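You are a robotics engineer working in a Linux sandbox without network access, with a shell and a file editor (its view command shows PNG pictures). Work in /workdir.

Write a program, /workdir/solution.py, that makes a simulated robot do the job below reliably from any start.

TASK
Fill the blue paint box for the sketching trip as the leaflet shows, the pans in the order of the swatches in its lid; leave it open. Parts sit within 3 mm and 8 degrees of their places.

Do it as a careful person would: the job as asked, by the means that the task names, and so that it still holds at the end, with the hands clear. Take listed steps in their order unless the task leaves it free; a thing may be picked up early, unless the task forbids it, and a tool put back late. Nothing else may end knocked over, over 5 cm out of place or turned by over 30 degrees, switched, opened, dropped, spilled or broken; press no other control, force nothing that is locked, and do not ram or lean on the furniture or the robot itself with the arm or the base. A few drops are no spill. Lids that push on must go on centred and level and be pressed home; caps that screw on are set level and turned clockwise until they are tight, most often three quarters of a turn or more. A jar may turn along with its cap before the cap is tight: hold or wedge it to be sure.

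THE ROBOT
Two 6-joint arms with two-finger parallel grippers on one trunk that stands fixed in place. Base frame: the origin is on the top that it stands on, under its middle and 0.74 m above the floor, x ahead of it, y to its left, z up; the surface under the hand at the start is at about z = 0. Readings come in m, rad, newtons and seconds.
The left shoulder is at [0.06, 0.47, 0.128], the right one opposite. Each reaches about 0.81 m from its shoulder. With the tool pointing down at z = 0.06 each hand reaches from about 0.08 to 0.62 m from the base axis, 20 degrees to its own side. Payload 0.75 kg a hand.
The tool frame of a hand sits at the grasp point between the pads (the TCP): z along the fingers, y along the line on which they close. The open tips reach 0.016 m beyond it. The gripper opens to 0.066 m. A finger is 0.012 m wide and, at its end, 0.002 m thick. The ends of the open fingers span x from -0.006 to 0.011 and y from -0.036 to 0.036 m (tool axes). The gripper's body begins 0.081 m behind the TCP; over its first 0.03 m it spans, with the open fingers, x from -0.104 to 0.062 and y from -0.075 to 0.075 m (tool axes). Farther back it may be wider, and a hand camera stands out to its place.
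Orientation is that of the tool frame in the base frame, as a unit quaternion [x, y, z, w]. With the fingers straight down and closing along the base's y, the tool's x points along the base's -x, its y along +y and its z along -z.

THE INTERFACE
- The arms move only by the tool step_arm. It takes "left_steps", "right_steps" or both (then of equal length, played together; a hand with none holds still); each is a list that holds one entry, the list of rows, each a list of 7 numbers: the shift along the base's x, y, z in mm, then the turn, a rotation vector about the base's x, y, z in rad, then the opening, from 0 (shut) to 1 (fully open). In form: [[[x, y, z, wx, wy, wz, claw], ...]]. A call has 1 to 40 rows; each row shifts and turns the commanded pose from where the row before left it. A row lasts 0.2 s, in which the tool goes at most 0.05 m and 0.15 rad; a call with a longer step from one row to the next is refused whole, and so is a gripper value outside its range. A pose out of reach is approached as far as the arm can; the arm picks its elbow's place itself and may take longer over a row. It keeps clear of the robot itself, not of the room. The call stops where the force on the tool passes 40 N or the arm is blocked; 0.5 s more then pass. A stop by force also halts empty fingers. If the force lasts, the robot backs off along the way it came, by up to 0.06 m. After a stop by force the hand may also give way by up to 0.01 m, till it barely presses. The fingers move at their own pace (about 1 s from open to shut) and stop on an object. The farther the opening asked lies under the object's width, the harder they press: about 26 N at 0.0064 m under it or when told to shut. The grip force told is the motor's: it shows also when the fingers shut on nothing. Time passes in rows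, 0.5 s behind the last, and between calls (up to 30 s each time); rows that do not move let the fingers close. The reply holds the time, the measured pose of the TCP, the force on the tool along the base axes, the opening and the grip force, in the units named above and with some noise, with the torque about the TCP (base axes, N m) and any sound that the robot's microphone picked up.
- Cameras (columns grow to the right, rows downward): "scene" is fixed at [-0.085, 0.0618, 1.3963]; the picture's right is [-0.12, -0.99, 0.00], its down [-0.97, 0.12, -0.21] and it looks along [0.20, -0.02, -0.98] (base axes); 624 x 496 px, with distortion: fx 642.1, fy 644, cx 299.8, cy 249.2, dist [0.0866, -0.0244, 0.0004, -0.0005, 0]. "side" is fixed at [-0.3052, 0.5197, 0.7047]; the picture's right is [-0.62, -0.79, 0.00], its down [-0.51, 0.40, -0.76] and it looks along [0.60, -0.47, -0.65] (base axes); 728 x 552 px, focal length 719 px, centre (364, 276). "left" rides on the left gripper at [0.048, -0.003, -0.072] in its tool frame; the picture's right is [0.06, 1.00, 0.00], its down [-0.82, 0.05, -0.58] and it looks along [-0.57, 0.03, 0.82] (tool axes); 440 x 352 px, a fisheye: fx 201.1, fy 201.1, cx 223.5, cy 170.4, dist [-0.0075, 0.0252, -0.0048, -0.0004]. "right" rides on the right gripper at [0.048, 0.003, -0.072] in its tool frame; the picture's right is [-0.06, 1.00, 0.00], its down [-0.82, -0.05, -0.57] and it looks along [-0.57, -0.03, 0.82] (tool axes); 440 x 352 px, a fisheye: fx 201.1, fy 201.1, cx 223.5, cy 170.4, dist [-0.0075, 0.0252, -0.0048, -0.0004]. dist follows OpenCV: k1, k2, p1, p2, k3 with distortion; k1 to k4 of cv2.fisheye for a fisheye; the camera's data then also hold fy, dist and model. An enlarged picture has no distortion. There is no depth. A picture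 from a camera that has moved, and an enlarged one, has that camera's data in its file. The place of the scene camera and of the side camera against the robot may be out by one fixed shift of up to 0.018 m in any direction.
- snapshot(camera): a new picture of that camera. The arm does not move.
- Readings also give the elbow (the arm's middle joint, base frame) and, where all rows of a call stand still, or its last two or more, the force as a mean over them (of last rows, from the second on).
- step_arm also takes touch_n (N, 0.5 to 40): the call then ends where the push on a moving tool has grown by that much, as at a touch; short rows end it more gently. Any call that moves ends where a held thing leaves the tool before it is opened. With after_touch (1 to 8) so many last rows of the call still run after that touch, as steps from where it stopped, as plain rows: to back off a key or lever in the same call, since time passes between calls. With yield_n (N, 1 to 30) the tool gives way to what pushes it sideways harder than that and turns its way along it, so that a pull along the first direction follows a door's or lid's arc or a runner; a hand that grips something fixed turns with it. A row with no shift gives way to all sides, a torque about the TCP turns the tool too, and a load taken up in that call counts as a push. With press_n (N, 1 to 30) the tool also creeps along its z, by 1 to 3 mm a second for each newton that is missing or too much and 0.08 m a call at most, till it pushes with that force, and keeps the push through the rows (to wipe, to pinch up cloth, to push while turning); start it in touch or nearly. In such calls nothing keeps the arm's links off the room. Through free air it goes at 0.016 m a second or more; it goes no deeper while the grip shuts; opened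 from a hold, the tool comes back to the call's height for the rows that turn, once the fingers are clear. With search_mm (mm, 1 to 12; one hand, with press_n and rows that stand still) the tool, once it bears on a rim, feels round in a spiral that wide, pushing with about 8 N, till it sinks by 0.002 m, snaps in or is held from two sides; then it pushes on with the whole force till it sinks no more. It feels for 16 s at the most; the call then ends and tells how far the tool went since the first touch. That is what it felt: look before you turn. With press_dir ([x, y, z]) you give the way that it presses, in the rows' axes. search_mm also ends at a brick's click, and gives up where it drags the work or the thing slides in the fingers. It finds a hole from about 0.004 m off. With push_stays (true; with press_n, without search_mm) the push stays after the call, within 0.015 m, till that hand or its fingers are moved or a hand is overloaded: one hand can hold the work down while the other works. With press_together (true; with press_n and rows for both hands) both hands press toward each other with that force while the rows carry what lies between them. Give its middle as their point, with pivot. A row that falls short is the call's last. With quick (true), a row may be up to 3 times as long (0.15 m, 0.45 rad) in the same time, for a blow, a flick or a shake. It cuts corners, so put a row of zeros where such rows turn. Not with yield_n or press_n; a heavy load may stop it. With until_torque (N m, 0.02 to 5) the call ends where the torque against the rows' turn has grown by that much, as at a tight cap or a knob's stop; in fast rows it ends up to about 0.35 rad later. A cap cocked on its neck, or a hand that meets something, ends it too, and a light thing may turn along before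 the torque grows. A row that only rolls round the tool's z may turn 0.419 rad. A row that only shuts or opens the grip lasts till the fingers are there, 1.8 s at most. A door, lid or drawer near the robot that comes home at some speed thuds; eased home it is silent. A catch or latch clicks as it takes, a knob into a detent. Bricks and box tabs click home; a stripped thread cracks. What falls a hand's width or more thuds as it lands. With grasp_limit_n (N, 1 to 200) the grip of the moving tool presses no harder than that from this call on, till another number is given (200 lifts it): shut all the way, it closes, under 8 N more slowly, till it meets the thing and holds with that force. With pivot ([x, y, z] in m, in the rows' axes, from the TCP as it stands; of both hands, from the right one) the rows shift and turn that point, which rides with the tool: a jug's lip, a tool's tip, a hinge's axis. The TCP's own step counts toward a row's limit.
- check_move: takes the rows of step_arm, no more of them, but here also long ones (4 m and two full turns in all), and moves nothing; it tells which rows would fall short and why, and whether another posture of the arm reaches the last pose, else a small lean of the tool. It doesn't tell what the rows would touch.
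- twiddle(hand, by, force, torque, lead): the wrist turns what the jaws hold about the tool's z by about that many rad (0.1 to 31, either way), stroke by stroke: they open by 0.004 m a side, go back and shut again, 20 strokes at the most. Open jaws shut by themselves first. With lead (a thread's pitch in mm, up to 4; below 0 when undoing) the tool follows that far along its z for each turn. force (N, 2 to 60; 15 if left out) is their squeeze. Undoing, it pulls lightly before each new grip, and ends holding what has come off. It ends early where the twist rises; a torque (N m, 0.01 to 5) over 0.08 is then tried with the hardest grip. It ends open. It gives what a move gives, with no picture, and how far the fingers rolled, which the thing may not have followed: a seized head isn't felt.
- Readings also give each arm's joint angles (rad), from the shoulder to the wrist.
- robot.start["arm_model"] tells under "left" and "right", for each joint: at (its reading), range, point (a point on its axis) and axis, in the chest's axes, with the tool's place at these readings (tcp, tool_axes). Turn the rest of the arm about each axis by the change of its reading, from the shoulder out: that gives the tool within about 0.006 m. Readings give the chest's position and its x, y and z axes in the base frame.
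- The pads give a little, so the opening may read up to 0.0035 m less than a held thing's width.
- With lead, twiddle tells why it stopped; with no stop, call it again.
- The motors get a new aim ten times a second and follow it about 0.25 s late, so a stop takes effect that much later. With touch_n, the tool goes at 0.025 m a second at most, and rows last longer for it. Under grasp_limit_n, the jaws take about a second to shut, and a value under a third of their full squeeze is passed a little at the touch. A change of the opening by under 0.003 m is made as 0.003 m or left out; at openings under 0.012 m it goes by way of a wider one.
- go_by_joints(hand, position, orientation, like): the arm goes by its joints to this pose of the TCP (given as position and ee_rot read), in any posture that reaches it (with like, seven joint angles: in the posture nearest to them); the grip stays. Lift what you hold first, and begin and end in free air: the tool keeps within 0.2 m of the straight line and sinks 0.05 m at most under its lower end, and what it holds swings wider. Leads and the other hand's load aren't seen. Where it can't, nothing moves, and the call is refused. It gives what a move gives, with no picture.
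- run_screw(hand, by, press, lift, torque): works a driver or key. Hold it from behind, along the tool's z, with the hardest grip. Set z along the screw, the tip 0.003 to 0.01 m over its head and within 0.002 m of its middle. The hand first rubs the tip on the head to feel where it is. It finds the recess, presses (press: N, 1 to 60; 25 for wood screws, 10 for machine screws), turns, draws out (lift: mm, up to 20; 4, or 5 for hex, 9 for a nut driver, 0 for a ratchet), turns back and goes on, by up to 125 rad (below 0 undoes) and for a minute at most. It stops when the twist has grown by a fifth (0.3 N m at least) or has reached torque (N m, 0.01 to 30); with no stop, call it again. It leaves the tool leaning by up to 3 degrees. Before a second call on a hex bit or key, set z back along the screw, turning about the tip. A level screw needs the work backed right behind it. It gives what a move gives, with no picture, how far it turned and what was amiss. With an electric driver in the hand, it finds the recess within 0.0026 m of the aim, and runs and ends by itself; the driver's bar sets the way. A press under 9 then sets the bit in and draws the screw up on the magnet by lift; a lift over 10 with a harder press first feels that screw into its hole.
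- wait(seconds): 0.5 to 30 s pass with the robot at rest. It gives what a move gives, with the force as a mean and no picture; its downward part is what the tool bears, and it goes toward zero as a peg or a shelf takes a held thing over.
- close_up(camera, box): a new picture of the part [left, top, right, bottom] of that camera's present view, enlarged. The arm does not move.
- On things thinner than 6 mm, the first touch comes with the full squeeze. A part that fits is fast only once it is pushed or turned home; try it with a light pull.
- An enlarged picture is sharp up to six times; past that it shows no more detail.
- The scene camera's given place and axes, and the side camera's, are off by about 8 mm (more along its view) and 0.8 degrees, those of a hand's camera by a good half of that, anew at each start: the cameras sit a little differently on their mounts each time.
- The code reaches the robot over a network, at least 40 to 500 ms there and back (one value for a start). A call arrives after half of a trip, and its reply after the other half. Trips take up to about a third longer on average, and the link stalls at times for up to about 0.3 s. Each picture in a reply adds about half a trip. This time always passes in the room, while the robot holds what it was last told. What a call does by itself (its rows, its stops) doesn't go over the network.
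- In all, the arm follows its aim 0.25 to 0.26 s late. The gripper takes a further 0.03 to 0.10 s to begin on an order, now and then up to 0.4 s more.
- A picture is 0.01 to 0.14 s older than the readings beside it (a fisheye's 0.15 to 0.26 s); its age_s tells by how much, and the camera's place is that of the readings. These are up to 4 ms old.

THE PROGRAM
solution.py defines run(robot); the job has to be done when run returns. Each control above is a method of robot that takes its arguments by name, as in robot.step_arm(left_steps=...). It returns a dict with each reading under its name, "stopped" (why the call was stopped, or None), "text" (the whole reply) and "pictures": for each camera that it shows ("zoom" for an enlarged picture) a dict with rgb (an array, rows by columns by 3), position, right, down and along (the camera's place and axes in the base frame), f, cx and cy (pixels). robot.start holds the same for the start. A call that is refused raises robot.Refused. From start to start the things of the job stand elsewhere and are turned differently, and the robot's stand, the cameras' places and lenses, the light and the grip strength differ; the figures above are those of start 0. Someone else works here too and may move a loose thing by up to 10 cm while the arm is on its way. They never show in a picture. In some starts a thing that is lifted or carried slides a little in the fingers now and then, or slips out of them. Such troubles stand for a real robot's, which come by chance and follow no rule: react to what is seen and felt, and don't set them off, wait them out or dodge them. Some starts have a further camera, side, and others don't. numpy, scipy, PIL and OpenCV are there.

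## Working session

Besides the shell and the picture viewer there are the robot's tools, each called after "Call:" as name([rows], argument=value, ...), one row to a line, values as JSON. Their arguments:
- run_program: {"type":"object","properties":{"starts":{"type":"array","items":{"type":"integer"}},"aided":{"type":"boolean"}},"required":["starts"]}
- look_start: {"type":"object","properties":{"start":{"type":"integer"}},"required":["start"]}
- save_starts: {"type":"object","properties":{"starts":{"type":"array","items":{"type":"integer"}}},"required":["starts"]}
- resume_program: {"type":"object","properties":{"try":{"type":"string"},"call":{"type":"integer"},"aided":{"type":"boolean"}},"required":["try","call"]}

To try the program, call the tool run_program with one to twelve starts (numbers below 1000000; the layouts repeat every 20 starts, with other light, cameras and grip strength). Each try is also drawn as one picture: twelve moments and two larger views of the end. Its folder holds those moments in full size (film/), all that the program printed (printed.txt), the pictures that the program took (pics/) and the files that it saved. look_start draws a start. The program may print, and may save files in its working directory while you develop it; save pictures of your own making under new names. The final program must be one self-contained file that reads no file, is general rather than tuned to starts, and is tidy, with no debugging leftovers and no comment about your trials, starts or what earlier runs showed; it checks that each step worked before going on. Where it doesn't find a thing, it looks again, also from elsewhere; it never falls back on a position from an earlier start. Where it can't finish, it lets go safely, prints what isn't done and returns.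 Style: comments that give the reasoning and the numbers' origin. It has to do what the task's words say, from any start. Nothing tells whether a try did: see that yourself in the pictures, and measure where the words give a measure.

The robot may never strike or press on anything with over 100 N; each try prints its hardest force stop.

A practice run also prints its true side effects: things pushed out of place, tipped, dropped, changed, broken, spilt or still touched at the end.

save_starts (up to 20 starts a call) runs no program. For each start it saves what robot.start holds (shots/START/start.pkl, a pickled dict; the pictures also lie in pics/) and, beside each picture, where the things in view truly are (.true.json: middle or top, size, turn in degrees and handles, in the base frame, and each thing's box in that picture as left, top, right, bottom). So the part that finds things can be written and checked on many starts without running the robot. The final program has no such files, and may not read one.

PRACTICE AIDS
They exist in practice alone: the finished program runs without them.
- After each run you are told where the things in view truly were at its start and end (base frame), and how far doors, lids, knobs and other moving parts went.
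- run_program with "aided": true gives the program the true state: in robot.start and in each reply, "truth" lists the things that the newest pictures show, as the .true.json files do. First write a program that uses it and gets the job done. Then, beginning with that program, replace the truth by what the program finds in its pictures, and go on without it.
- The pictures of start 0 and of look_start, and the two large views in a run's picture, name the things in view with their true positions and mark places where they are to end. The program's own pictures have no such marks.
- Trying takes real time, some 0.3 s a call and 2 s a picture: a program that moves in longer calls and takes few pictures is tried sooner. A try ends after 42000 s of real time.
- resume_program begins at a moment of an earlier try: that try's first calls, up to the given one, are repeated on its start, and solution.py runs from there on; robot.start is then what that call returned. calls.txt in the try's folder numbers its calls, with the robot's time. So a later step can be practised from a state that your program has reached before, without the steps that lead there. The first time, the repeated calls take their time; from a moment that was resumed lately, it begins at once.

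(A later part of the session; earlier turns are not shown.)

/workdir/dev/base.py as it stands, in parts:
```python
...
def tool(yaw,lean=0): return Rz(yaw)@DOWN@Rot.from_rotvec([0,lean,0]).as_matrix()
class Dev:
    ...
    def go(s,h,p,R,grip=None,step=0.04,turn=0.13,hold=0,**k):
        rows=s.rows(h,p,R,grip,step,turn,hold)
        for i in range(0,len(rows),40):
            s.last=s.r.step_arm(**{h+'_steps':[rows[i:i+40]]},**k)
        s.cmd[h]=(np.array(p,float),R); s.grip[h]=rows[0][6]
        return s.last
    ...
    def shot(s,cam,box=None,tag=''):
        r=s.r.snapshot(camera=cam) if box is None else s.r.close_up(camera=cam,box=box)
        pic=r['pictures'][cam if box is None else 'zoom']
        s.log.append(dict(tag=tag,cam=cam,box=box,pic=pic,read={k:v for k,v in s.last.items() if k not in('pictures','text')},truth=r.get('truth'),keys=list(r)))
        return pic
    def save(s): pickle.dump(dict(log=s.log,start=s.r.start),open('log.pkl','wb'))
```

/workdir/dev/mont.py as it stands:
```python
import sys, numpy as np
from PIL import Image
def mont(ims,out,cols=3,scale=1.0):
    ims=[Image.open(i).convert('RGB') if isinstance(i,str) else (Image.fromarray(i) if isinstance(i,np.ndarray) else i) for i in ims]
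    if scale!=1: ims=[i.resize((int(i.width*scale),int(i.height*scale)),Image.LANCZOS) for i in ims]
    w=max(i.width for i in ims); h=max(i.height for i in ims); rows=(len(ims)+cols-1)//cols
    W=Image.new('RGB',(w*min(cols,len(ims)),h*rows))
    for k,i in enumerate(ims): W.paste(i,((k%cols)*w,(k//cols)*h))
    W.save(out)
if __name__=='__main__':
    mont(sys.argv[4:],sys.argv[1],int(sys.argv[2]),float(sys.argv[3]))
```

Call:
run_program(starts=[0])

```text
start 0: the program ran to its end; ended at 102 s after 76 calls; force stops 0; side effects: none; picture: runs/005_start0/film.png
truly, at the start (base frame, m): blue paint box middle [0.314, -0.035, 0.008], turned -89.0 degrees; large yellow paint pan middle [0.189, 0.063, 0.006], turned 73.0 degrees; large orange paint pan middle [0.147, 0.331, 0.006], turned 47.0 degrees; large red paint pan middle [0.251, 0.278, 0.006], turned 68.0 degrees; large pink paint pan middle [0.086, 0.253, 0.006], turned -174.0 degrees; large purple paint pan middle [0.363, 0.329, 0.006], turned 67.0 degrees; large blue paint pan middle [0.369, 0.249, 0.006], turned -129.0 degrees; large teal paint pan middle [0.278, 0.156, 0.006], turned 117.0 degrees; large green paint pan middle [0.279, 0.22, 0.006], turned 80.0 degrees; large beige paint pan middle [0.058, 0.138, 0.006], turned 64.0 degrees; large brown paint pan middle [0.464, 0.144, 0.006], turned -142.0 degrees; large grey paint pan middle [0.413, 0.291, 0.006], turned -94.0 degrees; large black paint pan middle [0.392, 0.146, 0.006], turned 129.0 degrees; little water cup middle [0.146, -0.07, 0.011], turned 39.0 degrees; little water cup middle [0.43, -0.363, 0.011], turned 175.0 degrees; blotting block middle [0.216, -0.277, 0.01], turned -99.0 degrees
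truly, at the end (base frame, m): blue paint box middle [0.314, -0.035, 0.008], turned -89.0 degrees; large yellow paint pan middle [0.189, 0.063, 0.006], turned 73.0 degrees; large orange paint pan middle [0.147, 0.331, 0.006], turned 47.0 degrees; large red paint pan middle [0.251, 0.278, 0.006], turned 68.0 degrees; large pink paint pan middle [0.086, 0.253, 0.006], turned -174.0 degrees; large purple paint pan middle [0.363, 0.329, 0.006], turned 67.0 degrees; large blue paint pan middle [0.369, 0.249, 0.006], turned -129.0 degrees; large teal paint pan middle [0.278, 0.156, 0.006], turned 117.0 degrees; large green paint pan middle [0.279, 0.22, 0.006], turned 80.0 degrees; large beige paint pan middle [0.058, 0.138, 0.006], turned 64.0 degrees; large brown paint pan middle [0.464, 0.144, 0.006], turned -142.0 degrees; large grey paint pan middle [0.413, 0.291, 0.006], turned -94.0 degrees; large black paint pan middle [0.392, 0.146, 0.006], turned 129.0 degrees; little water cup middle [0.146, -0.07, 0.011], turned 39.0 degrees; little water cup middle [0.43, -0.363, 0.011], turned 175.0 degrees; blotting block middle [0.216, -0.277, 0.01], turned -99.0 degrees
  ])) None [1.023, 0.571, 0.0, 1.044, -0.003, 1.536, 1.023]
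(array([-3. ,  1.8, -2.1]), array([ 0.54, -0.41,  0.19])) None [0.939, 0.803, 0.0, 0.803, 0.49, 1.881, 1.016]
(array([ -2.4,   3.1, -13.9]), array([1.26, 0.8 , 0.  ])) None [1.021, 0.642, 0.0, 1.187, 0.002, 1.339, 1.019]
(array([ -3.7,   3.1, -16.9]), array([ 1.49,  1.41, -0.13])) None [1.021, 0.621, 0.0, 1.131, 0.009, 1.422, 0.316]
(array([-1.4,  3.5, -2.7]), array([0.4 , 0.89, 0.28])) None [1.044, 0.714, 0.0, 0.918, 0.01, 1.522, -0.522]
(array([ -2.8,   2.4, -17.5]), array([ 1.74,  1.64, -0.05])) None [1.03, 0.677, 0.0, 1.061, 0.173, 1.192, -0.585]
(array([-1.5,  1.8, -1.7]), array([0.14, 0.83, 0.41])) None [1.119, 0.782, 0.0, 0.756, -0.12, 1.881, -0.468]
(array([ -1. ,   3.2, -12.8]), array([2.76, 0.65, 0.21])) None [1.075, 0.574, 0.0, 1.199, -0.012, 1.412, 2.651]
(array([ -3.1,   2.2, -15. ]), array([3.05, 0.38, 0.4 ])) None [1.073, 0.553, 0.0, 1.265, 0.136, 1.108, 2.604]
(array([ -1.1,   3. , -12. ]), array([1.52, 0.19, 0.64])) None [1.054, 0.496, 0.0, 1.33, -0.009, 1.34, 1.766]
(array([-0.3,  0.1, -6.4]), array([0.69, 0.34, 0.23])) None [0.929, 0.166, 0.0, 1.607, -0.003, 1.381, 0.932]
(array([ 0. , -0.1, -2.1]), array([-0.11,  1.05,  0.26])) None [0.735, -0.098, 0.0, 1.784, 0.014, 1.468, -0.464]
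(array([-1.1,  4.9, -0.6]), array([0.19, 0.18, 0.12])) None [1.155, -0.019, 0.0, 1.824, 0.002, 1.342, 0.456]
(array([-1.6, -2.6,  2.7]), array([ 0.34, -0.11, -0.11])) None [0.963, 0.405, 0.0, 1.292, 0.002, 1.442, 0.965]
(array([-1.6, -3.1,  4. ]), array([-0.14, -0.19, -0.44])) None [0.862, 0.579, 0.0, 1.183, 0.454, 1.772, 0.873]
(array([-1.2, -2.8, -5.8]), array([-0.46,  0.8 ,  0.  ])) None [0.935, 0.433, 0.0, 1.518, 0.007, 1.206, 0.934]
(array([-1.4, -4.9,  0.7]), array([ 0.38,  0.63, -0.48])) None [0.956, 0.431, 0.0, 1.395, 0.012, 1.319, 0.258]
(array([-0.7, -3.4,  2.9]), array([ 0.08,  1.38, -0.28])) None [0.977, 0.501, 0.0, 1.272, 0.021, 1.382, -0.592]
(array([ 0.1, -1.4, -5. ]), array([-2.35,  0.08, -0.05])) None [1.002, 0.361, 0.0, 1.525, -0.021, 1.29, 2.58]
(array([-1.2, -2.8, -0.7]), array([-0.34,  0.57, -0.23])) None [0.649, 0.169, 0.0, 1.866, 0.003, 1.117, 0.651]
(array([-3.7, -3. ,  2.3]), array([ 0.08,  2.03, -0.44])) None [0.642, 0.169, 0.0, 1.855, 0.024, 1.143, -0.932]
(array([-2.3, -3.4,  4.1]), array([-0.11,  0.46, -0.23])) None [0.778, -0.007, 0.0, 2.157, 0.007, 0.998, 0.778]
(array([-2.2, -0.7,  2.6]), array([0.53, 0.17, 0.31])) None [0.902, 0.684, 0.0, 0.717, -0.225, 1.546, 0.881]
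```

```bash
cd /workdir && python3 - <<'EOF'
import pickle,sys
sys.path.insert(0,'dev')
from mont import mont
L=pickle.load(open('runs/005_start0/log.pkl','rb'))['log']
print(len(L))
mont([L[i]['pic']['rgb'] for i in (2,8,14,28,38,39,41,43,45)],'dev/m.png',3)
mont([L[i]['pic']['rgb'] for i in (47,48,49)],'dev/m2.png',2)
EOF
```

```text
50
```

View /workdir/dev/m.png

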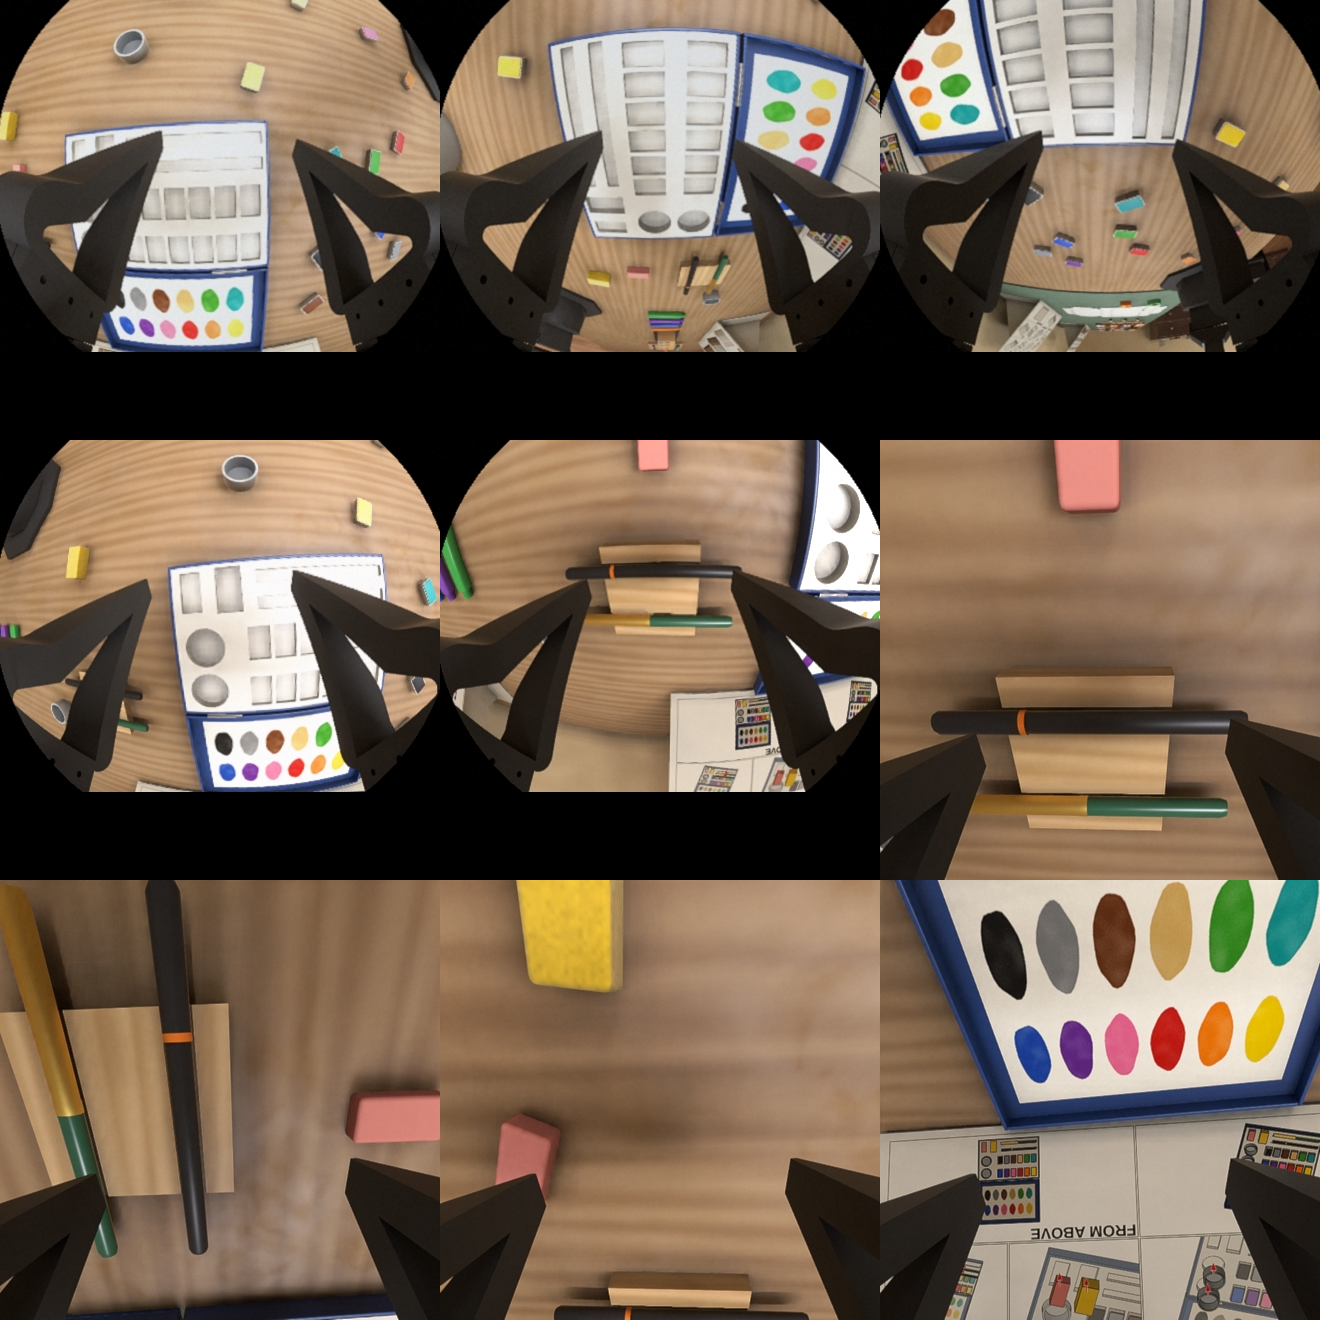

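View /workdir/dev/m2.png

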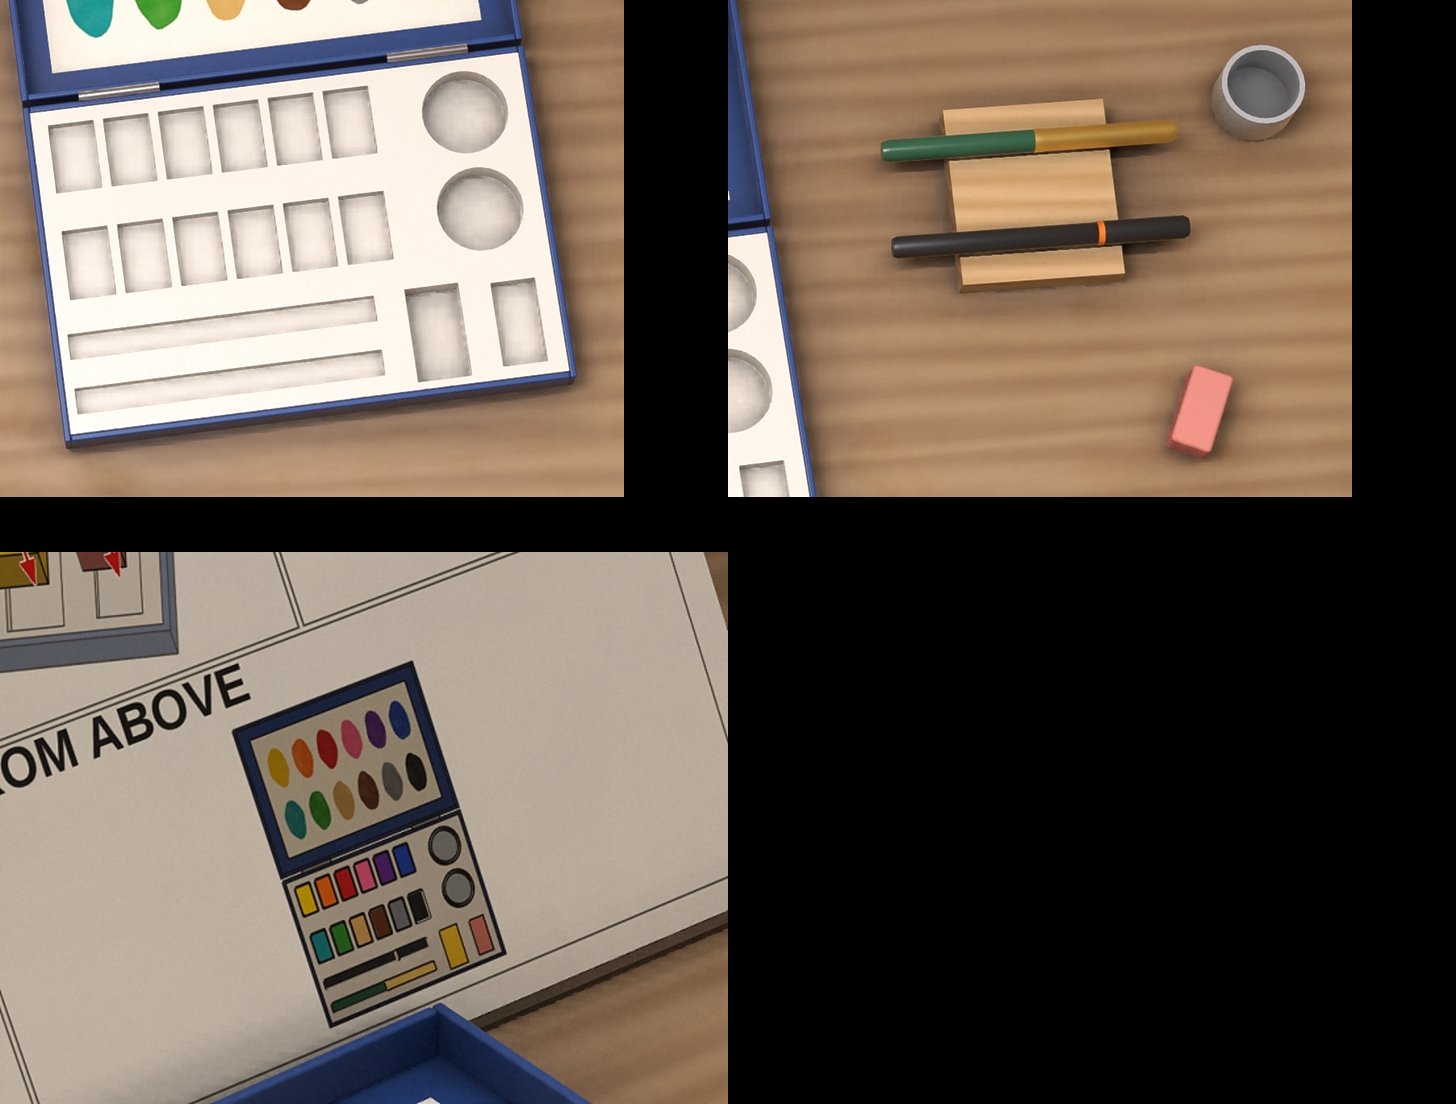

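```bash
cd /workdir
cat > dev/geo.py <<'EOF'
import numpy as np, cv2, pickle
from scipy.spatial.transform import Rotation as Rot
def camRt(p):
    R=np.array([p['right'],p['down'],p['along']],float).T
    U,_,V=np.linalg.svd(R); return U@V, np.array(p['position'],float)
def lens(p,X):
    X=np.asarray(X,float); z=X[...,2]
    m=p.get('model'); fx=p['f']; fy=p.get('fy',fx)
    if m=='fisheye':
        r=np.hypot(X[...,0],X[...,1])+1e-12; th=np.arctan2(r,z); k=p['dist']
        td=th*(1+k[0]*th**2+k[1]*th**4+k[2]*th**6+k[3]*th**8); x=X[...,0]/r*td; y=X[...,1]/r*td
    else:
        x=X[...,0]/z; y=X[...,1]/z
        if m=='radial':
            k=p['dist']; r2=x*x+y*y; g=1+k[0]*r2+k[1]*r2*r2+k[4]*r2**3
            x,y=x*g+2*k[2]*x*y+k[3]*(r2+2*x*x), y*g+k[2]*(r2+2*y*y)+2*k[3]*x*y
    return np.stack([fx*x+p['cx'],fy*y+p['cy']],-1)
def proj(p,R,t,P): return lens(p,(np.asarray(P)-t)@R)
def Rz(a): return Rot.from_rotvec([0,0,a]).as_matrix()
def ortho(p,R,t,c,yaw,w,h,z,res):
    u=(np.arange(int(w/res))+.5)*res-w/2; v=h/2-(np.arange(int(h/res))+.5)*res
    U,V=np.meshgrid(u,v); P=np.stack([U,V,U*0],-1)@Rz(yaw).T+[c[0],c[1],z]
    uv=proj(p,R,t,P).astype(np.float32)
    return cv2.remap(p['rgb'],uv[...,0],uv[...,1],cv2.INTER_CUBIC)
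EOF
python3 - <<'EOF'
import sys; sys.path.insert(0,'dev')
from geo import *
from scipy.optimize import least_squares
from PIL import Image
L=pickle.load(open('runs/005_start0/log.pkl','rb'))['log']
p=L[47]['pic']; R,t=camRt(p)
uv=np.array([(24.5,105),(523,46),(574.5,374.5),(65.5,440)])
C=np.array([(-.11,.075,0),(.11,.075,0),(.11,-.075,0),(-.11,-.075,0)])
f=lambda x:(proj(p,R,t,C@Rz(x[3]).T+x[:3])-uv).ravel()
s=least_squares(f,[.314,-.035,.016,-1.55]); print(s.x,s.fun)
x=s.x
im=ortho(p,R,t,x[:2],x[3],.24,.17,x[2],.0002)
g=im.astype(float); im=np.clip((g-120)*1.9,0,255).astype(np.uint8)
im=np.ascontiguousarray(im)
for k in range(-110,111,10):
    X=int(600+k*5); cv2.line(im,(X,0),(X,15),(255,255,0)); cv2.putText(im,str(k),(X-12,30),0,.4,(255,255,0))
for k in range(-70,71,10):
    Y=int(425-k*5); cv2.line(im,(0,Y),(15,Y),(255,255,0)); cv2.putText(im,str(k),(16,Y+4),0,.4,(255,255,0))
Image.fromarray(im).save('dev/m.png')
EOF
```

```text
[ 2.99970419e-01 -3.56436083e-02  8.78089096e-04 -1.56475684e+00] [-0.10405722  0.9865827  -0.04093032 -0.88339861  0.11073695  0.94458576
  0.0314845  -1.04520409]
```

View /workdir/dev/m.png

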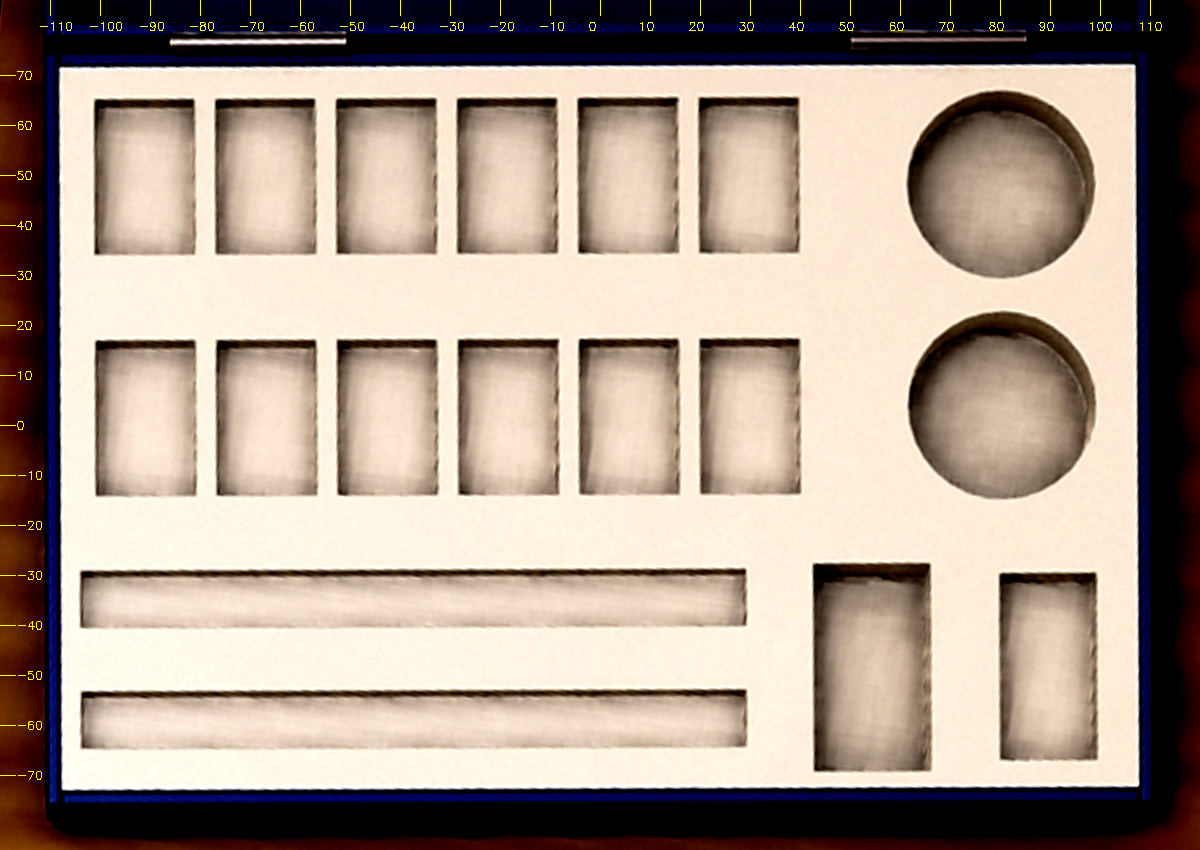

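```bash
cd /workdir
cat > dev/boxfit0.py <<'EOF'
from geo import *
from scipy.optimize import least_squares
from scipy.ndimage import map_coordinates
# geometry parameters, mm
G0=dict(pu=-90.6,pp=24.1,pv0=50.0,pv1=1.9,pw=20.2,pl=31.2,cu=80.2,cv0=48.6,cv1=4.3,cd=37.2,bu=54.2,bv=-48.2,bw=23.2,bl=41.2,eu=89.6,ev=-48.2,ew=19.2,el=37.2,
 gu=-37.2,gv0=-34.3,gv1=-58.4,gl=132.6,gw=11.4,iu0=-107.5,iu1=107.5,iv0=-72.5,iv1=72.5)
def rect(cu,cv,w,l,n=None,sp=3.,sg=1,W=None,L=None):
    P=[];N=[]
    for (nx,ny,half,ln,l0) in((1,0,w/2,l,L or l),(-1,0,w/2,l,L or l),(0,1,l/2,w,W or w),(0,-1,l/2,w,W or w)):
        k=max(2,int(l0/sp)); s=np.linspace(-ln/2+1.5,ln/2-1.5,k)
        P.append(np.c_[cu+nx*half+s*abs(ny),cv+ny*half+s*abs(nx),0*s]); N.append(np.tile([sg*nx,sg*ny,0],(k,1)))
    return np.vstack(P),np.vstack(N)
def model(g):
    E=[]
    for v in(g['pv0'],g['pv1']):
        for i in range(6): E.append(rect(g['pu']+i*g['pp'],v,g['pw'],g['pl'],W=20,L=31))
    a=np.linspace(0,2*np.pi,36,endpoint=False); n=np.c_[np.cos(a),np.sin(a),0*a]
    for v in(g['cv0'],g['cv1']): E.append((n*g['cd']/2+[g['cu'],v,0],n))
    E.append(rect(g['bu'],g['bv'],g['bw'],g['bl'],W=23,L=41)); E.append(rect(g['eu'],g['ev'],g['ew'],g['el'],W=19,L=37))
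    for v in(g['gv0'],g['gv1']): E.append(rect(g['gu'],v,g['gl'],g['gw'],W=132,L=11))
    E.append(rect((g['iu0']+g['iu1'])/2,(g['iv0']+g['iv1'])/2,g['iu1']-g['iu0'],g['iv1']-g['iv0'],sg=-1,W=215,L=145))
    return np.vstack([e[0] for e in E])/1000,np.vstack([e[1] for e in E]).astype(float),np.concatenate([np.full(len(e[0]),i) for i,e in enumerate(E)])
def prep(p):
    return cv2.GaussianBlur(p['rgb'].astype(np.float32).min(2),(0,0),0.7)
def search(p,I,R,t,P,N,rng,thr=0.012):
    uv=proj(p,R,t,P); T=np.cross(N,[0,0,1]); tv=proj(p,R,t,P+T*5e-4)-uv; tv/=np.linalg.norm(tv,axis=1,keepdims=True)
    n=np.c_[tv[:,1],-tv[:,0]]; n*=np.sign(((proj(p,R,t,P+N*5e-4)-uv)*n).sum(1))[:,None]
    s=np.arange(-rng-2,rng+2.01,0.5)
    prof=0
    for o in(-1.5,0,1.5):
        q=uv[:,None]+n[:,None]*s[None,:,None]+o*tv[:,None]
        prof=prof+map_coordinates(I,[q[...,1],q[...,0]],order=1,cval=np.nan)/3
    d=(prof[:,4:]-prof[:,:-4]); out=prof[:,4:]; ss=s[2:-2]
    sc=np.nan_to_num(d/(out+20))*(np.nan_to_num(out)>90)
    pk=np.zeros_like(sc); pk[:,1:-1]=(d[:,1:-1]>=d[:,:-2])&(d[:,1:-1]>d[:,2:])
    k=np.argmax(np.minimum(sc,0.12)*pk*np.exp(-.5*(ss/rng)**2*2),1); k=np.clip(k,1,len(ss)-2); i=np.arange(len(k))
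    a,b,c=d[i,k-1],d[i,k],d[i,k+1]
    off=ss[k]+0.5*np.clip(np.nan_to_num((a-c)/(2*(a-2*b+c)-1e-9)),-.5,.5)
    ok=(sc[i,k]>thr)&(pk[i,k]>0)&(((P-t)@R)[:,2]>0.02)
    return uv+n*off[:,None],n,ok,sc[i,k]
def upd(R,t,x):
    dR=Rot.from_rotvec(x[3:]).as_matrix(); c=t+R[:,2]*0.1
    return dR@R, c+dR@(t-c)+x[:3]
def track(p,I,R,t,P,N,rngs):
    for rng in rngs:
        q,n,ok,sc=search(p,I,R,t,P,N,rng)
        if ok.sum()<15: return R,t,0,None
        f=lambda x:((proj(p,*upd(R,t,x),P[ok])-q[ok])*n[ok]).sum(1)
        x=np.zeros(6); r0=f(x); J=np.stack([(f(e*1e-5)-r0)/1e-5 for e in np.eye(6)],1)
        for it in range(8):
            r=r0+J@x; w=np.minimum(sc[ok]/0.05,1)/(1+(r/(0.25*rng))**2)**2
            x=-np.linalg.solve((J.T*w)@J+np.diag([1e4]*3+[1e2]*3),(J.T*w)@r0)
        R,t=upd(R,t,x)
    r=r0+J@x
    return R,t,(abs(r)<0.6).sum(),(q,n,ok,r,sc)
EOF
cat > dev/a1.py <<'EOF'
from boxfit0 import *
from mont import mont
L=pickle.load(open('../runs/005_start0/log.pkl','rb'))['log']
P,N,ID=model(G0)
Rb=Rz(np.radians(-89)); tb=np.array([.314,-.035,.016])
rs=np.random.RandomState(0); res=[]; ims=[]
for i in range(0,46,2):
    p=L[i]['pic']; R0,t0=camRt(p); R=Rb.T@R0; t=Rb.T@(t0-tb); I=prep(p); best=None
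    for k in range(40):
        x=rs.randn(6)*[.006,.006,.006,.04,.04,.04]*(k>0)
        o=track(p,I,*upd(R,t,x),P[::2],N[::2],[10,8,6,4,3,2])
        if best is None or o[2]>best[2]: best=o
    o=track(p,I,best[0],best[1],P,N,[3,2,2])
    pz=L[i+1]['pic']; oz=track(pz,prep(pz),o[0],o[1],P,N,[5,3,2,2])
    Rt=Rb@o[0]; tt=Rb@o[1]+tb; h=L[i]['cam']; tcp=np.array(L[i]['read'][h+'_position']); dR=Rt@R0.T
    print(i,h,o[2],oz[2],'dTCP',np.round((tt+dR@(tcp-t0)-tcp)*1000,1),'dR',np.round(np.degrees(Rot.from_matrix(dR).as_rotvec()),2),'zoom-fish',np.round((oz[1]-o[1])@o[0]*1000,2),np.round(np.degrees(Rot.from_matrix(o[0].T@oz[0]).as_rotvec()),2))
    res.append((i,o[0],o[1],o[2],oz[0],oz[1],oz[2]))
    im=p['rgb'].copy()
    for u in proj(p,o[0],o[1],P): cv2.circle(im,(int(round(np.clip(u[0],-9,999))),int(round(np.clip(u[1],-9,999)))),0,(255,0,0))
    ims.append(im)
pickle.dump(res,open('a1.pkl','wb')); mont(ims[:12],'m.png',4,0.8)
EOF
cd dev && time python3 a1.py
```

```text
0 left 797 578 dTCP [4.1 2.7 0.5] dR [ 2.5  -1.01 -3.69] zoom-fish [-1.18 -1.6  -1.03] [-0.46  0.21  0.12]
2 left 568 337 dTCP [ 2.4  3.2 -1.4] dR [ 0.96 -0.82 -4.24] zoom-fish [-0.53 -0.78 -0.44] [-0.09  0.04 -0.08]
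4 left 565 341 dTCP [3.2 1.4 0.6] dR [ 2.69 -1.04 -4.29] zoom-fish [ 0.05 -0.76  0.11] [-0.22 -0.11 -0.03]
6 left 696 515 dTCP [1.5 2.4 0.9] dR [ 2.56 -1.11 -4.04] zoom-fish [-0.78 -0.13 -0.1 ] [0.04 0.18 0.08]
8 left 865 726 dTCP [1.  4.6 1.2] dR [ 2.33 -1.08 -3.67] zoom-fish [-0.64  0.15  0.05] [0.12 0.07 0.06]
10 left 674 593 dTCP [-1.1  4.1 -2. ] dR [ 2.32 -1.87 -4.16] zoom-fish [-0.1   0.12  0.09] [ 0.16 -0.08  0.02]
12 left 771 570 dTCP [1.1 5.  3.4] dR [ 1.97 -0.54 -3.  ] zoom-fish [-0.97  1.09 -0.56] [0.39 0.15 0.08]
14 left 510 436 dTCP [6.6 3.8 1. ] dR [ 2.93 -1.13 -4.06] zoom-fish [-0.66  0.21  0.19] [0.18 0.09 0.15]
16 left 678 600 dTCP [ 4.5  3.  -1.4] dR [ 2.71 -1.7  -4.4 ] zoom-fish [-0.1  -0.17 -0.01] [ 0.01 -0.08  0.09]
18 left 609 392 dTCP [5.8 2.6 0.9] dR [ 2.68 -0.97 -4.3 ] zoom-fish [ 0.08 -0.86 -0.07] [-0.2  -0.1  -0.12]
20 left 552 159 dTCP [ 5.   3.5 -0.5] dR [ 2.66 -0.6  -4.12] zoom-fish [-2.24 -0.53 -2.11] [-0.38  0.54  0.29]
22 left 475 306 dTCP [ 3.3  6.1 -0.1] dR [ 2.89 -0.11 -3.94] zoom-fish [-2.46  3.04 -0.98] [0.48 0.29 0.22]
24 left 485 412 dTCP [2.3 5.4 4.1] dR [ 2.8  -1.61 -3.94] zoom-fish [0.85 0.7  3.96] [-0.04 -0.37  0.08]
26 right 686 455 dTCP [ 7.4  0.2 -8.9] dR [-3.03 -2.22 -1.01] zoom-fish [ 0.65  0.3  -0.31] [ 0.13 -0.26 -0.09]
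28 right 534 288 dTCP [  0.7  -1.4 -13.4] dR [-4.56 -1.83 -0.15] zoom-fish [-0.04  0.14 -0.51] [ 0.17 -0.08  0.03]
30 right 440 195 dTCP [ 6.8 -0.7 -9. ] dR [-3.14 -1.84 -0.16] zoom-fish [ 0.24  0.04 -0.31] [ 0.12 -0.26 -0.  ]
32 right 538 393 dTCP [ 5.3  1.2 -9.2] dR [-3.34 -2.16 -0.57] zoom-fish [-0.04  0.04 -0.35] [ 0.11 -0.11  0.06]
34 right 702 572 dTCP [ 2.6  1.  -9.5] dR [-3.41 -2.57 -0.73] zoom-fish [-0.01  0.19 -0.17] [ 0.14 -0.11  0.05]
36 right 406 290 dTCP [ 6.3 -4.7 -8.2] dR [-2.78 -2.73 -0.31] zoom-fish [-0.23 -0.   -0.1 ] [ 0.09 -0.08  0.1 ]
38 right 165 0 dTCP [ 7.3 -2.6 -8.4] dR [-3.02 -0.78  0.55] zoom-fish [0. 0. 0.] [0. 0. 0.]
40 right 354 0 dTCP [ 0.7 25.5 -8.8] dR [-3.76 -0.98 -0.01] zoom-fish [0. 0. 0.] [0. 0. 0.]
42 right 99 0 dTCP [ 5.6 -2.9 -6.9] dR [-3.26 -1.76  0.38] zoom-fish [0. 0. 0.] [0. 0. 0.]
44 right 14 0 dTCP [-7.3 -2.1  1.4] dR [0.32 3.47 2.15] zoom-fish [0. 0. 0.] [0. 0. 0.]
real	0m16.840s
user	0m16.935s
sys	0m0.068s
```

```bash
cd /workdir && cat > dev/kin.py <<'EOF'
import numpy as np
from scipy.spatial.transform import Rotation as Rot
def Rz(a): c,s=np.cos(a),np.sin(a); return np.array([[c,-s,0],[s,c,0],[0,0,1.]])
def Ry(a): c,s=np.cos(a),np.sin(a); return np.array([[c,0,s],[0,1.,0],[-s,0,c]])
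SG={'left':-1,'right':1}
def SH(h): return np.array([0.06,-0.47*SG[h],0.128])
L1=np.hypot(.3,.06); A1=np.arctan2(.06,.3); L2=.3; L3=.1997
def fk(h,q):
    s=SG[h]; A=Rz(s*q[0]); F=A@Ry(q[1]+q[2]); R=F@Rz(s*q[3])@Ry(q[4])@Rz(s*q[5])
    return SH(h)+A@Ry(q[1])@[.06,0,.3]+F[:,2]*L2+R[:,2]*L3,R
def ik(h,p,R):
    s=SG[h]; w=p-R[:,2]*L3-SH(h); az=np.arctan2(w[1],w[0]); r=np.hypot(w[0],w[1]); d=np.hypot(r,w[2])
    c=(d*d-L1*L1-L2*L2)/(2*L1*L2)
    if abs(c)>1: return None
    b=np.arccos(c); up=np.arctan2(r,w[2])-np.arctan2(L2*np.sin(b),L1+L2*np.cos(b))
    M=(Rz(az)@Ry(up+b)).T@R
    return np.array([s*az,up-A1,b+A1,s*np.arctan2(M[1,2],M[0,2]),np.arccos(np.clip(M[2,2],-1,1)),s*np.arctan2(M[2,1],-M[2,0])])
def q6(r,h): return np.array(r[h+'_joint angles'])[[0,1,3,4,5,6]]
EOF
cat > dev/a2.py <<'EOF'
from boxfit0 import *
from kin import *
np.set_printoptions(precision=2,suppress=True,linewidth=170)
L=pickle.load(open('../runs/005_start0/log.pkl','rb'))['log']
res=[r for r in pickle.load(open('a1.pkl','rb')) if r[6]>180]
# nominal mount
for h in('left','right'):
    M=[]
    for e in L[:46]:
        if e['cam']!=h: continue
        q=q6(e['read'],h); p=np.array(e['read'][h+'_position']); R=Rot.from_quat(e['read'][h+'_ee_rot']).as_matrix()
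        p1,R1=fk(h,q); Rc,tc=camRt(e['pic'])
        M.append(np.r_[(p1-p)*1000,(ik(h,p,R)-q)*1000,R1.T@(tc-p)*1000,np.degrees(Rot.from_matrix(R1.T@Rc).as_rotvec())])
    print(h,np.mean(M,0),'\n',np.std(M,0))
# geometry bundle
keys=[k for k in G0 if k not in('iu0','iu1')]
g=dict(G0); poses=[(r[4],r[5]) for r in res]; pics=[L[r[0]+1]['pic'] for r in res]
ps=L[47]['pic']; R0,t0=camRt(ps); Rb=Rz(-1.56476); tb=np.array([.29997,-.03564,.00088]); pics.append(ps); poses.append((Rb.T@R0,Rb.T@(t0-tb)))
Is=[prep(p) for p in pics]
for it in range(3):
    P,N,ID=model(g); obs=[search(p,I,*po,P,N,3 if it==0 else 2) for p,I,po in zip(pics,Is,poses)]
    def f(x):
        gg=dict(g); gg.update({k:g[k]+x[i] for i,k in enumerate(keys)}); P=model(gg)[0]; o=[]
        for j,(p,po,(q,n,ok,sc)) in enumerate(zip(pics,poses,obs)):
            xx=x[len(keys)+6*j:][:6]*1e-3
            o.append(((proj(p,*upd(*po,xx),P[ok])-q[ok])*n[ok]).sum(1))
        o.append([(gg['iv0']+gg['iv1'])*100]); o.append(x*0.01)
        return np.concatenate(o)
    s=least_squares(f,np.zeros(len(keys)+6*len(pics)),loss='cauchy',f_scale=0.4,max_nfev=6)
    g.update({k:g[k]+s.x[i] for i,k in enumerate(keys)}); poses=[upd(*po,s.x[len(keys)+6*j:][:6]*1e-3) for j,po in enumerate(poses)]
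    print(np.median(abs(s.fun)),{k:round(float(v),2) for k,v in g.items()})
pickle.dump((g,[r[0] for r in res],poses[:-1]),open('a2.pkl','wb'))
EOF
cd dev && time python3 a2.py
```

```text
left [  0.21  -0.41  -0.05   0.15  -1.41   2.2   -0.72  -0.21   0.94  47.56  -2.8  -71.45 -28.11 -26.44  83.68] 
 [0.32 0.23 0.42 0.63 1.56 1.72 0.79 2.21 0.81 0.15 0.16 0.14 0.12 0.1  0.05]
right [  0.49   0.16  -0.02   0.77  -1.6    2.5   -0.42  -1.25   1.14  46.83   3.03 -70.47 -26.92 -28.53  90.32] 
 [0.21 0.25 0.34 0.62 0.95 1.27 0.96 1.52 1.29 0.17 0.2  0.09 0.08 0.06 0.07]
0.12792811502690704 {'pu': -90.51, 'pp': 24.11, 'pv0': 50.14, 'pv1': 1.9, 'pw': 20.14, 'pl': 31.21, 'cu': 80.33, 'cv0': 48.29, 'cv1': 4.02, 'cd': 37.49, 'bu': 54.17, 'bv': -48.29, 'bw': 23.54, 'bl': 41.63, 'eu': 89.4, 'ev': -48.17, 'ew': 19.61, 'el': 37.37, 'gu': -37.21, 'gv0': -34.23, 'gv1': -58.31, 'gl': 132.8, 'gw': 11.64, 'iu0': -107.5, 'iu1': 107.5, 'iv0': -72.4, 'iv1': 72.4}
0.10050770627144415 {'pu': -90.42, 'pp': 24.11, 'pv0': 50.18, 'pv1': 1.95, 'pw': 20.15, 'pl': 31.2, 'cu': 80.39, 'cv0': 48.2, 'cv1': 3.98, 'cd': 37.43, 'bu': 54.24, 'bv': -48.27, 'bw': 23.54, 'bl': 41.62, 'eu': 89.4, 'ev': -48.21, 'ew': 19.55, 'el': 37.49, 'gu': -37.17, 'gv0': -34.18, 'gv1': -58.29, 'gl': 132.9, 'gw': 11.65, 'iu0': -107.5, 'iu1': 107.5, 'iv0': -72.38, 'iv1': 72.38}
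0.09618900876304087 {'pu': -90.42, 'pp': 24.11, 'pv0': 50.18, 'pv1': 1.95, 'pw': 20.15, 'pl': 31.2, 'cu': 80.39, 'cv0': 48.2, 'cv1': 3.98, 'cd': 37.43, 'bu': 54.24, 'bv': -48.27, 'bw': 23.54, 'bl': 41.62, 'eu': 89.4, 'ev': -48.22, 'ew': 19.54, 'el': 37.5, 'gu': -37.17, 'gv0': -34.19, 'gv1': -58.29, 'gl': 132.89, 'gw': 11.65, 'iu0': -107.5, 'iu1': 107.5, 'iv0': -72.38, 'iv1': 72.38}
real	0m8.319s
user	0m11.745s
sys	0m0.172s
```

```bash
cd /workdir
cat > dev/a3.py <<'EOF'
from boxfit0 import *
from kin import *
np.set_printoptions(precision=2,suppress=True,linewidth=170)
L=pickle.load(open('../runs/005_start0/log.pkl','rb'))['log']
g,idx,poses=pickle.load(open('a2.pkl','rb'))
poses=[(R,t*0.9954) for R,t in poses]
def grav(q):
    a=np.sin(q[1]+A1)*L1; b=np.sin(q[1]+q[2])*L2; c=np.sin(q[1]+q[2]+q[4])*0.1
    return np.array([0,a*1.0+b*.7+c*.5,b*.7+c*.5,0,c*.5,0])
for mode in(0,1):
  def f(x,show=False):
    Rb=Rz(np.radians(-89)+x[3]*1e-3); tb=np.array([.314,-.035,.016])+x[:3]*1e-3; o=[x[:4]/[.3,.3,.3,5]]
    for i,(R,t) in zip(idx,poses):
        e=L[i]; h=e['cam']; y=x[4:][(h=='right')*15:][:15]*1e-3; q=q6(e['read'],h)
        Rc,tc=camRt(L[i+1]['pic']); p0,R0=fk(h,q); p1,R1=fk(h,q+y[:6]+mode*grav(q)*[0,y[12],y[13],0,y[14],0])
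        Rm=R0.T@Rc; tm=R0.T@(tc-p0); tcp=Rm.T@(-tm)
        Rm=Rm@Rot.from_rotvec(y[9:12]).as_matrix(); tm=tm+y[6:9]
        Rp=R1@Rm; tp=p1+R1@tm
        dt=((Rb@(t+R@tcp)+tb)-(tp+Rp@tcp))*1000; dr=np.degrees(Rot.from_matrix(Rb@R@Rp.T).as_rotvec())
        if show: print(i,h,dt,dr)
        o+=[dt/0.5,dr/0.15]
    o.append(x[4:]/np.tile([60]*6+[4]*3+[8]*3+[100]*3,2))
    return np.concatenate(o)
  s=least_squares(f,np.zeros(34)); f(s.x,True); print(s.cost,s.x[:4]); print(s.x[4:].reshape(2,15))
EOF
cd dev && time python3 a3.py
```

```text
0 left [ 0.29 -0.03  0.11] [ 0.04 -0.    0.02]
2 left [ 0.08 -1.11  0.67] [ 0.18 -0.01  0.12]
4 left [-0.08 -0.23  0.14] [ 0.04  0.03 -0.07]
6 left [ 0.05 -0.14  0.3 ] [-0.02  0.13 -0.01]
8 left [ 0.58 -0.5   0.74] [-0.02  0.08  0.04]
10 left [ 0.4  -0.01 -0.1 ] [-0.01  0.07 -0.  ]
12 left [ 0.61 -0.47  1.21] [-0.05  0.08  0.12]
14 left [ 0.33 -0.55 -0.06] [ 0.21  0.06 -0.04]
16 left [-0.09 -0.74  0.04] [ 0.18  0.03 -0.06]
18 left [ 0.04  0.12 -0.06] [ 0.08  0.07 -0.08]
22 left [-0.92 -1.07 -1.95] [0.38 0.05 0.01]
24 left [ 0.73  0.98 -1.07] [-0.08  0.04 -0.09]
26 right [ 0.08  0.35 -0.21] [-0.01  0.01  0.07]
28 right [-0.34  1.09  1.15] [-0.04  0.   -0.16]
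30 right [ 0.09 -0.49  0.1 ] [-0.08  0.04 -0.02]
32 right [ 0.19 -0.11 -0.18] [-0.02 -0.03  0.03]
34 right [ 0.43  0.27 -0.03] [-0.03 -0.04  0.04]
36 right [-0.19 -0.53 -0.58] [-0.04 -0.11  0.04]
64.11597435305139 [-0.82  1.14 -0.09 10.04]
[[  7.55   8.92 -16.69 -41.6   37.05 -44.99  -0.06  -2.93   0.78  -0.7   -0.21   2.19  -0.    -0.    -0.  ]
 [ 20.9   22.64 -22.3  -66.51  19.51  39.46  -3.15   1.6    5.61   6.38  -0.66  -0.13   0.     0.     0.  ]]
0 left [ 0.37 -0.04  0.07] [0.01 0.02 0.02]
2 left [-0.22 -1.1   0.2 ] [0.27 0.06 0.11]
4 left [-0.06 -0.18 -0.07] [ 0.05  0.07 -0.07]
6 left [ 0.03 -0.15  0.13] [-0.    0.15 -0.02]
8 left [ 0.51 -0.57  0.32] [0.03 0.1  0.04]
10 left [ 0.29 -0.27 -0.41] [ 0.03  0.09 -0.  ]
12 left [ 0.59 -0.29  0.7 ] [0.03 0.09 0.1 ]
14 left [ 0.39 -0.29 -0.09] [ 0.16  0.06 -0.05]
16 left [-0.04 -0.73  0.07] [ 0.11  0.03 -0.06]
18 left [0.12 0.32 0.1 ] [ 0.02  0.07 -0.08]
22 left [-1.33 -0.74 -0.78] [ 0.19 -0.19 -0.  ]
24 left [0.76 1.54 0.03] [-0.32 -0.05 -0.09]
26 right [ 0.09  0.39 -0.07] [0.01 0.   0.07]
28 right [-0.46  0.95  0.75] [-0.07  0.05 -0.12]
30 right [ 0.07 -0.49  0.23] [-0.08  0.03 -0.03]
32 right [ 0.19 -0.12 -0.13] [ 0.01 -0.04  0.03]
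34 right [ 0.44  0.18 -0.41] [-0.01 -0.    0.05]
36 right [-0.11 -0.45 -0.1 ] [-0.02 -0.09  0.03]
47.77267405993331 [-0.58  0.74 -0.19  8.95]
[[  7.49  24.27 -29.52 -41.74  37.43 -46.08   0.06  -2.87   0.25  -1.23  -0.23   2.13 -29.61  47.62  -2.35]
 [ 20.46  40.46 -28.19 -67.15  18.44  40.22  -3.25   1.54   5.53   7.05  -0.46   0.09 -48.39  38.09   7.27]]
real	0m2.446s
user	0m2.582s
sys	0m0.060s
```

```bash
cd /workdir
cat dev/base.py dev/kin.py > solution.py; cat >> solution.py <<'EOF'
def run(robot):
    d=Dev(robot)
    d.go('right',[0.26,-0.35,0.28],tool(0))
    h='left'
    p0=np.array([0.33,0.02,0.07]); R0=tool(-1.57,-0.2)
    d.go(h,p0+[0,0,.08],R0); d.go(h,p0,R0,hold=2)
    q0=ik(h,p0,R0); T=[]
    for j in range(6):
        st=[.0015,.002,.002,.003,.003,.003][j]
        seq=list(range(1,13))+list(range(11,-13,-1))+list(range(-11,13))+[0]
        for n,k in enumerate(seq):
            q=q0.copy(); q[j]+=k*st
            r=d.go(h,*fk(h,q))
            T.append((j,q,q6(r,h),r[h+'_position'],r[h+'_ee_rot'],r[h+'_wrist_force'],r[h+'_moment']))
            if n%4==3: d.shot(h,[120,30,320,200],tag=len(T)-1)
    pickle.dump(T,open('T.pkl','wb'))
    d.save()
EOF
```

```text
(no output)
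```

Call:
run_program(starts=[0])

```text
start 0: the program ran to its end; ended at 443 s after 459 calls; force stops 0; side effects: none; picture: runs/006_start0/film.png
truly, at the start (base frame, m): blue paint box middle [0.314, -0.035, 0.008], turned -89.0 degrees; large yellow paint pan middle [0.189, 0.063, 0.006], turned 73.0 degrees; large orange paint pan middle [0.147, 0.331, 0.006], turned 47.0 degrees; large red paint pan middle [0.251, 0.278, 0.006], turned 68.0 degrees; large pink paint pan middle [0.086, 0.253, 0.006], turned -174.0 degrees; large purple paint pan middle [0.363, 0.329, 0.006], turned 67.0 degrees; large blue paint pan middle [0.369, 0.249, 0.006], turned -129.0 degrees; large teal paint pan middle [0.278, 0.156, 0.006], turned 117.0 degrees; large green paint pan middle [0.279, 0.22, 0.006], turned 80.0 degrees; large beige paint pan middle [0.058, 0.138, 0.006], turned 64.0 degrees; large brown paint pan middle [0.464, 0.144, 0.006], turned -142.0 degrees; large grey paint pan middle [0.413, 0.291, 0.006], turned -94.0 degrees; large black paint pan middle [0.392, 0.146, 0.006], turned 129.0 degrees; little water cup middle [0.146, -0.07, 0.011], turned 39.0 degrees; little water cup middle [0.43, -0.363, 0.011], turned 175.0 degrees; blotting block middle [0.216, -0.277, 0.01], turned -99.0 degrees
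truly, at the end (base frame, m): blue paint box middle [0.314, -0.035, 0.008], turned -89.0 degrees; large yellow paint pan middle [0.189, 0.063, 0.006], turned 73.0 degrees; large orange paint pan middle [0.147, 0.331, 0.006], turned 47.0 degrees; large red paint pan middle [0.251, 0.278, 0.006], turned 68.0 degrees; large pink paint pan middle [0.086, 0.253, 0.006], turned -174.0 degrees; large purple paint pan middle [0.363, 0.329, 0.006], turned 67.0 degrees; large blue paint pan middle [0.369, 0.249, 0.006], turned -129.0 degrees; large teal paint pan middle [0.278, 0.156, 0.006], turned 117.0 degrees; large green paint pan middle [0.279, 0.22, 0.006], turned 80.0 degrees; large beige paint pan middle [0.058, 0.138, 0.006], turned 64.0 degrees; large brown paint pan middle [0.464, 0.144, 0.006], turned -142.0 degrees; large grey paint pan middle [0.413, 0.291, 0.006], turned -94.0 degrees; large black paint pan middle [0.392, 0.146, 0.006], turned 129.0 degrees; little water cup middle [0.146, -0.07, 0.011], turned 39.0 degrees; little water cup middle [0.43, -0.363, 0.011], turned 175.0 degrees; blotting block middle [0.216, -0.277, 0.01], turned -99.0 degrees
```

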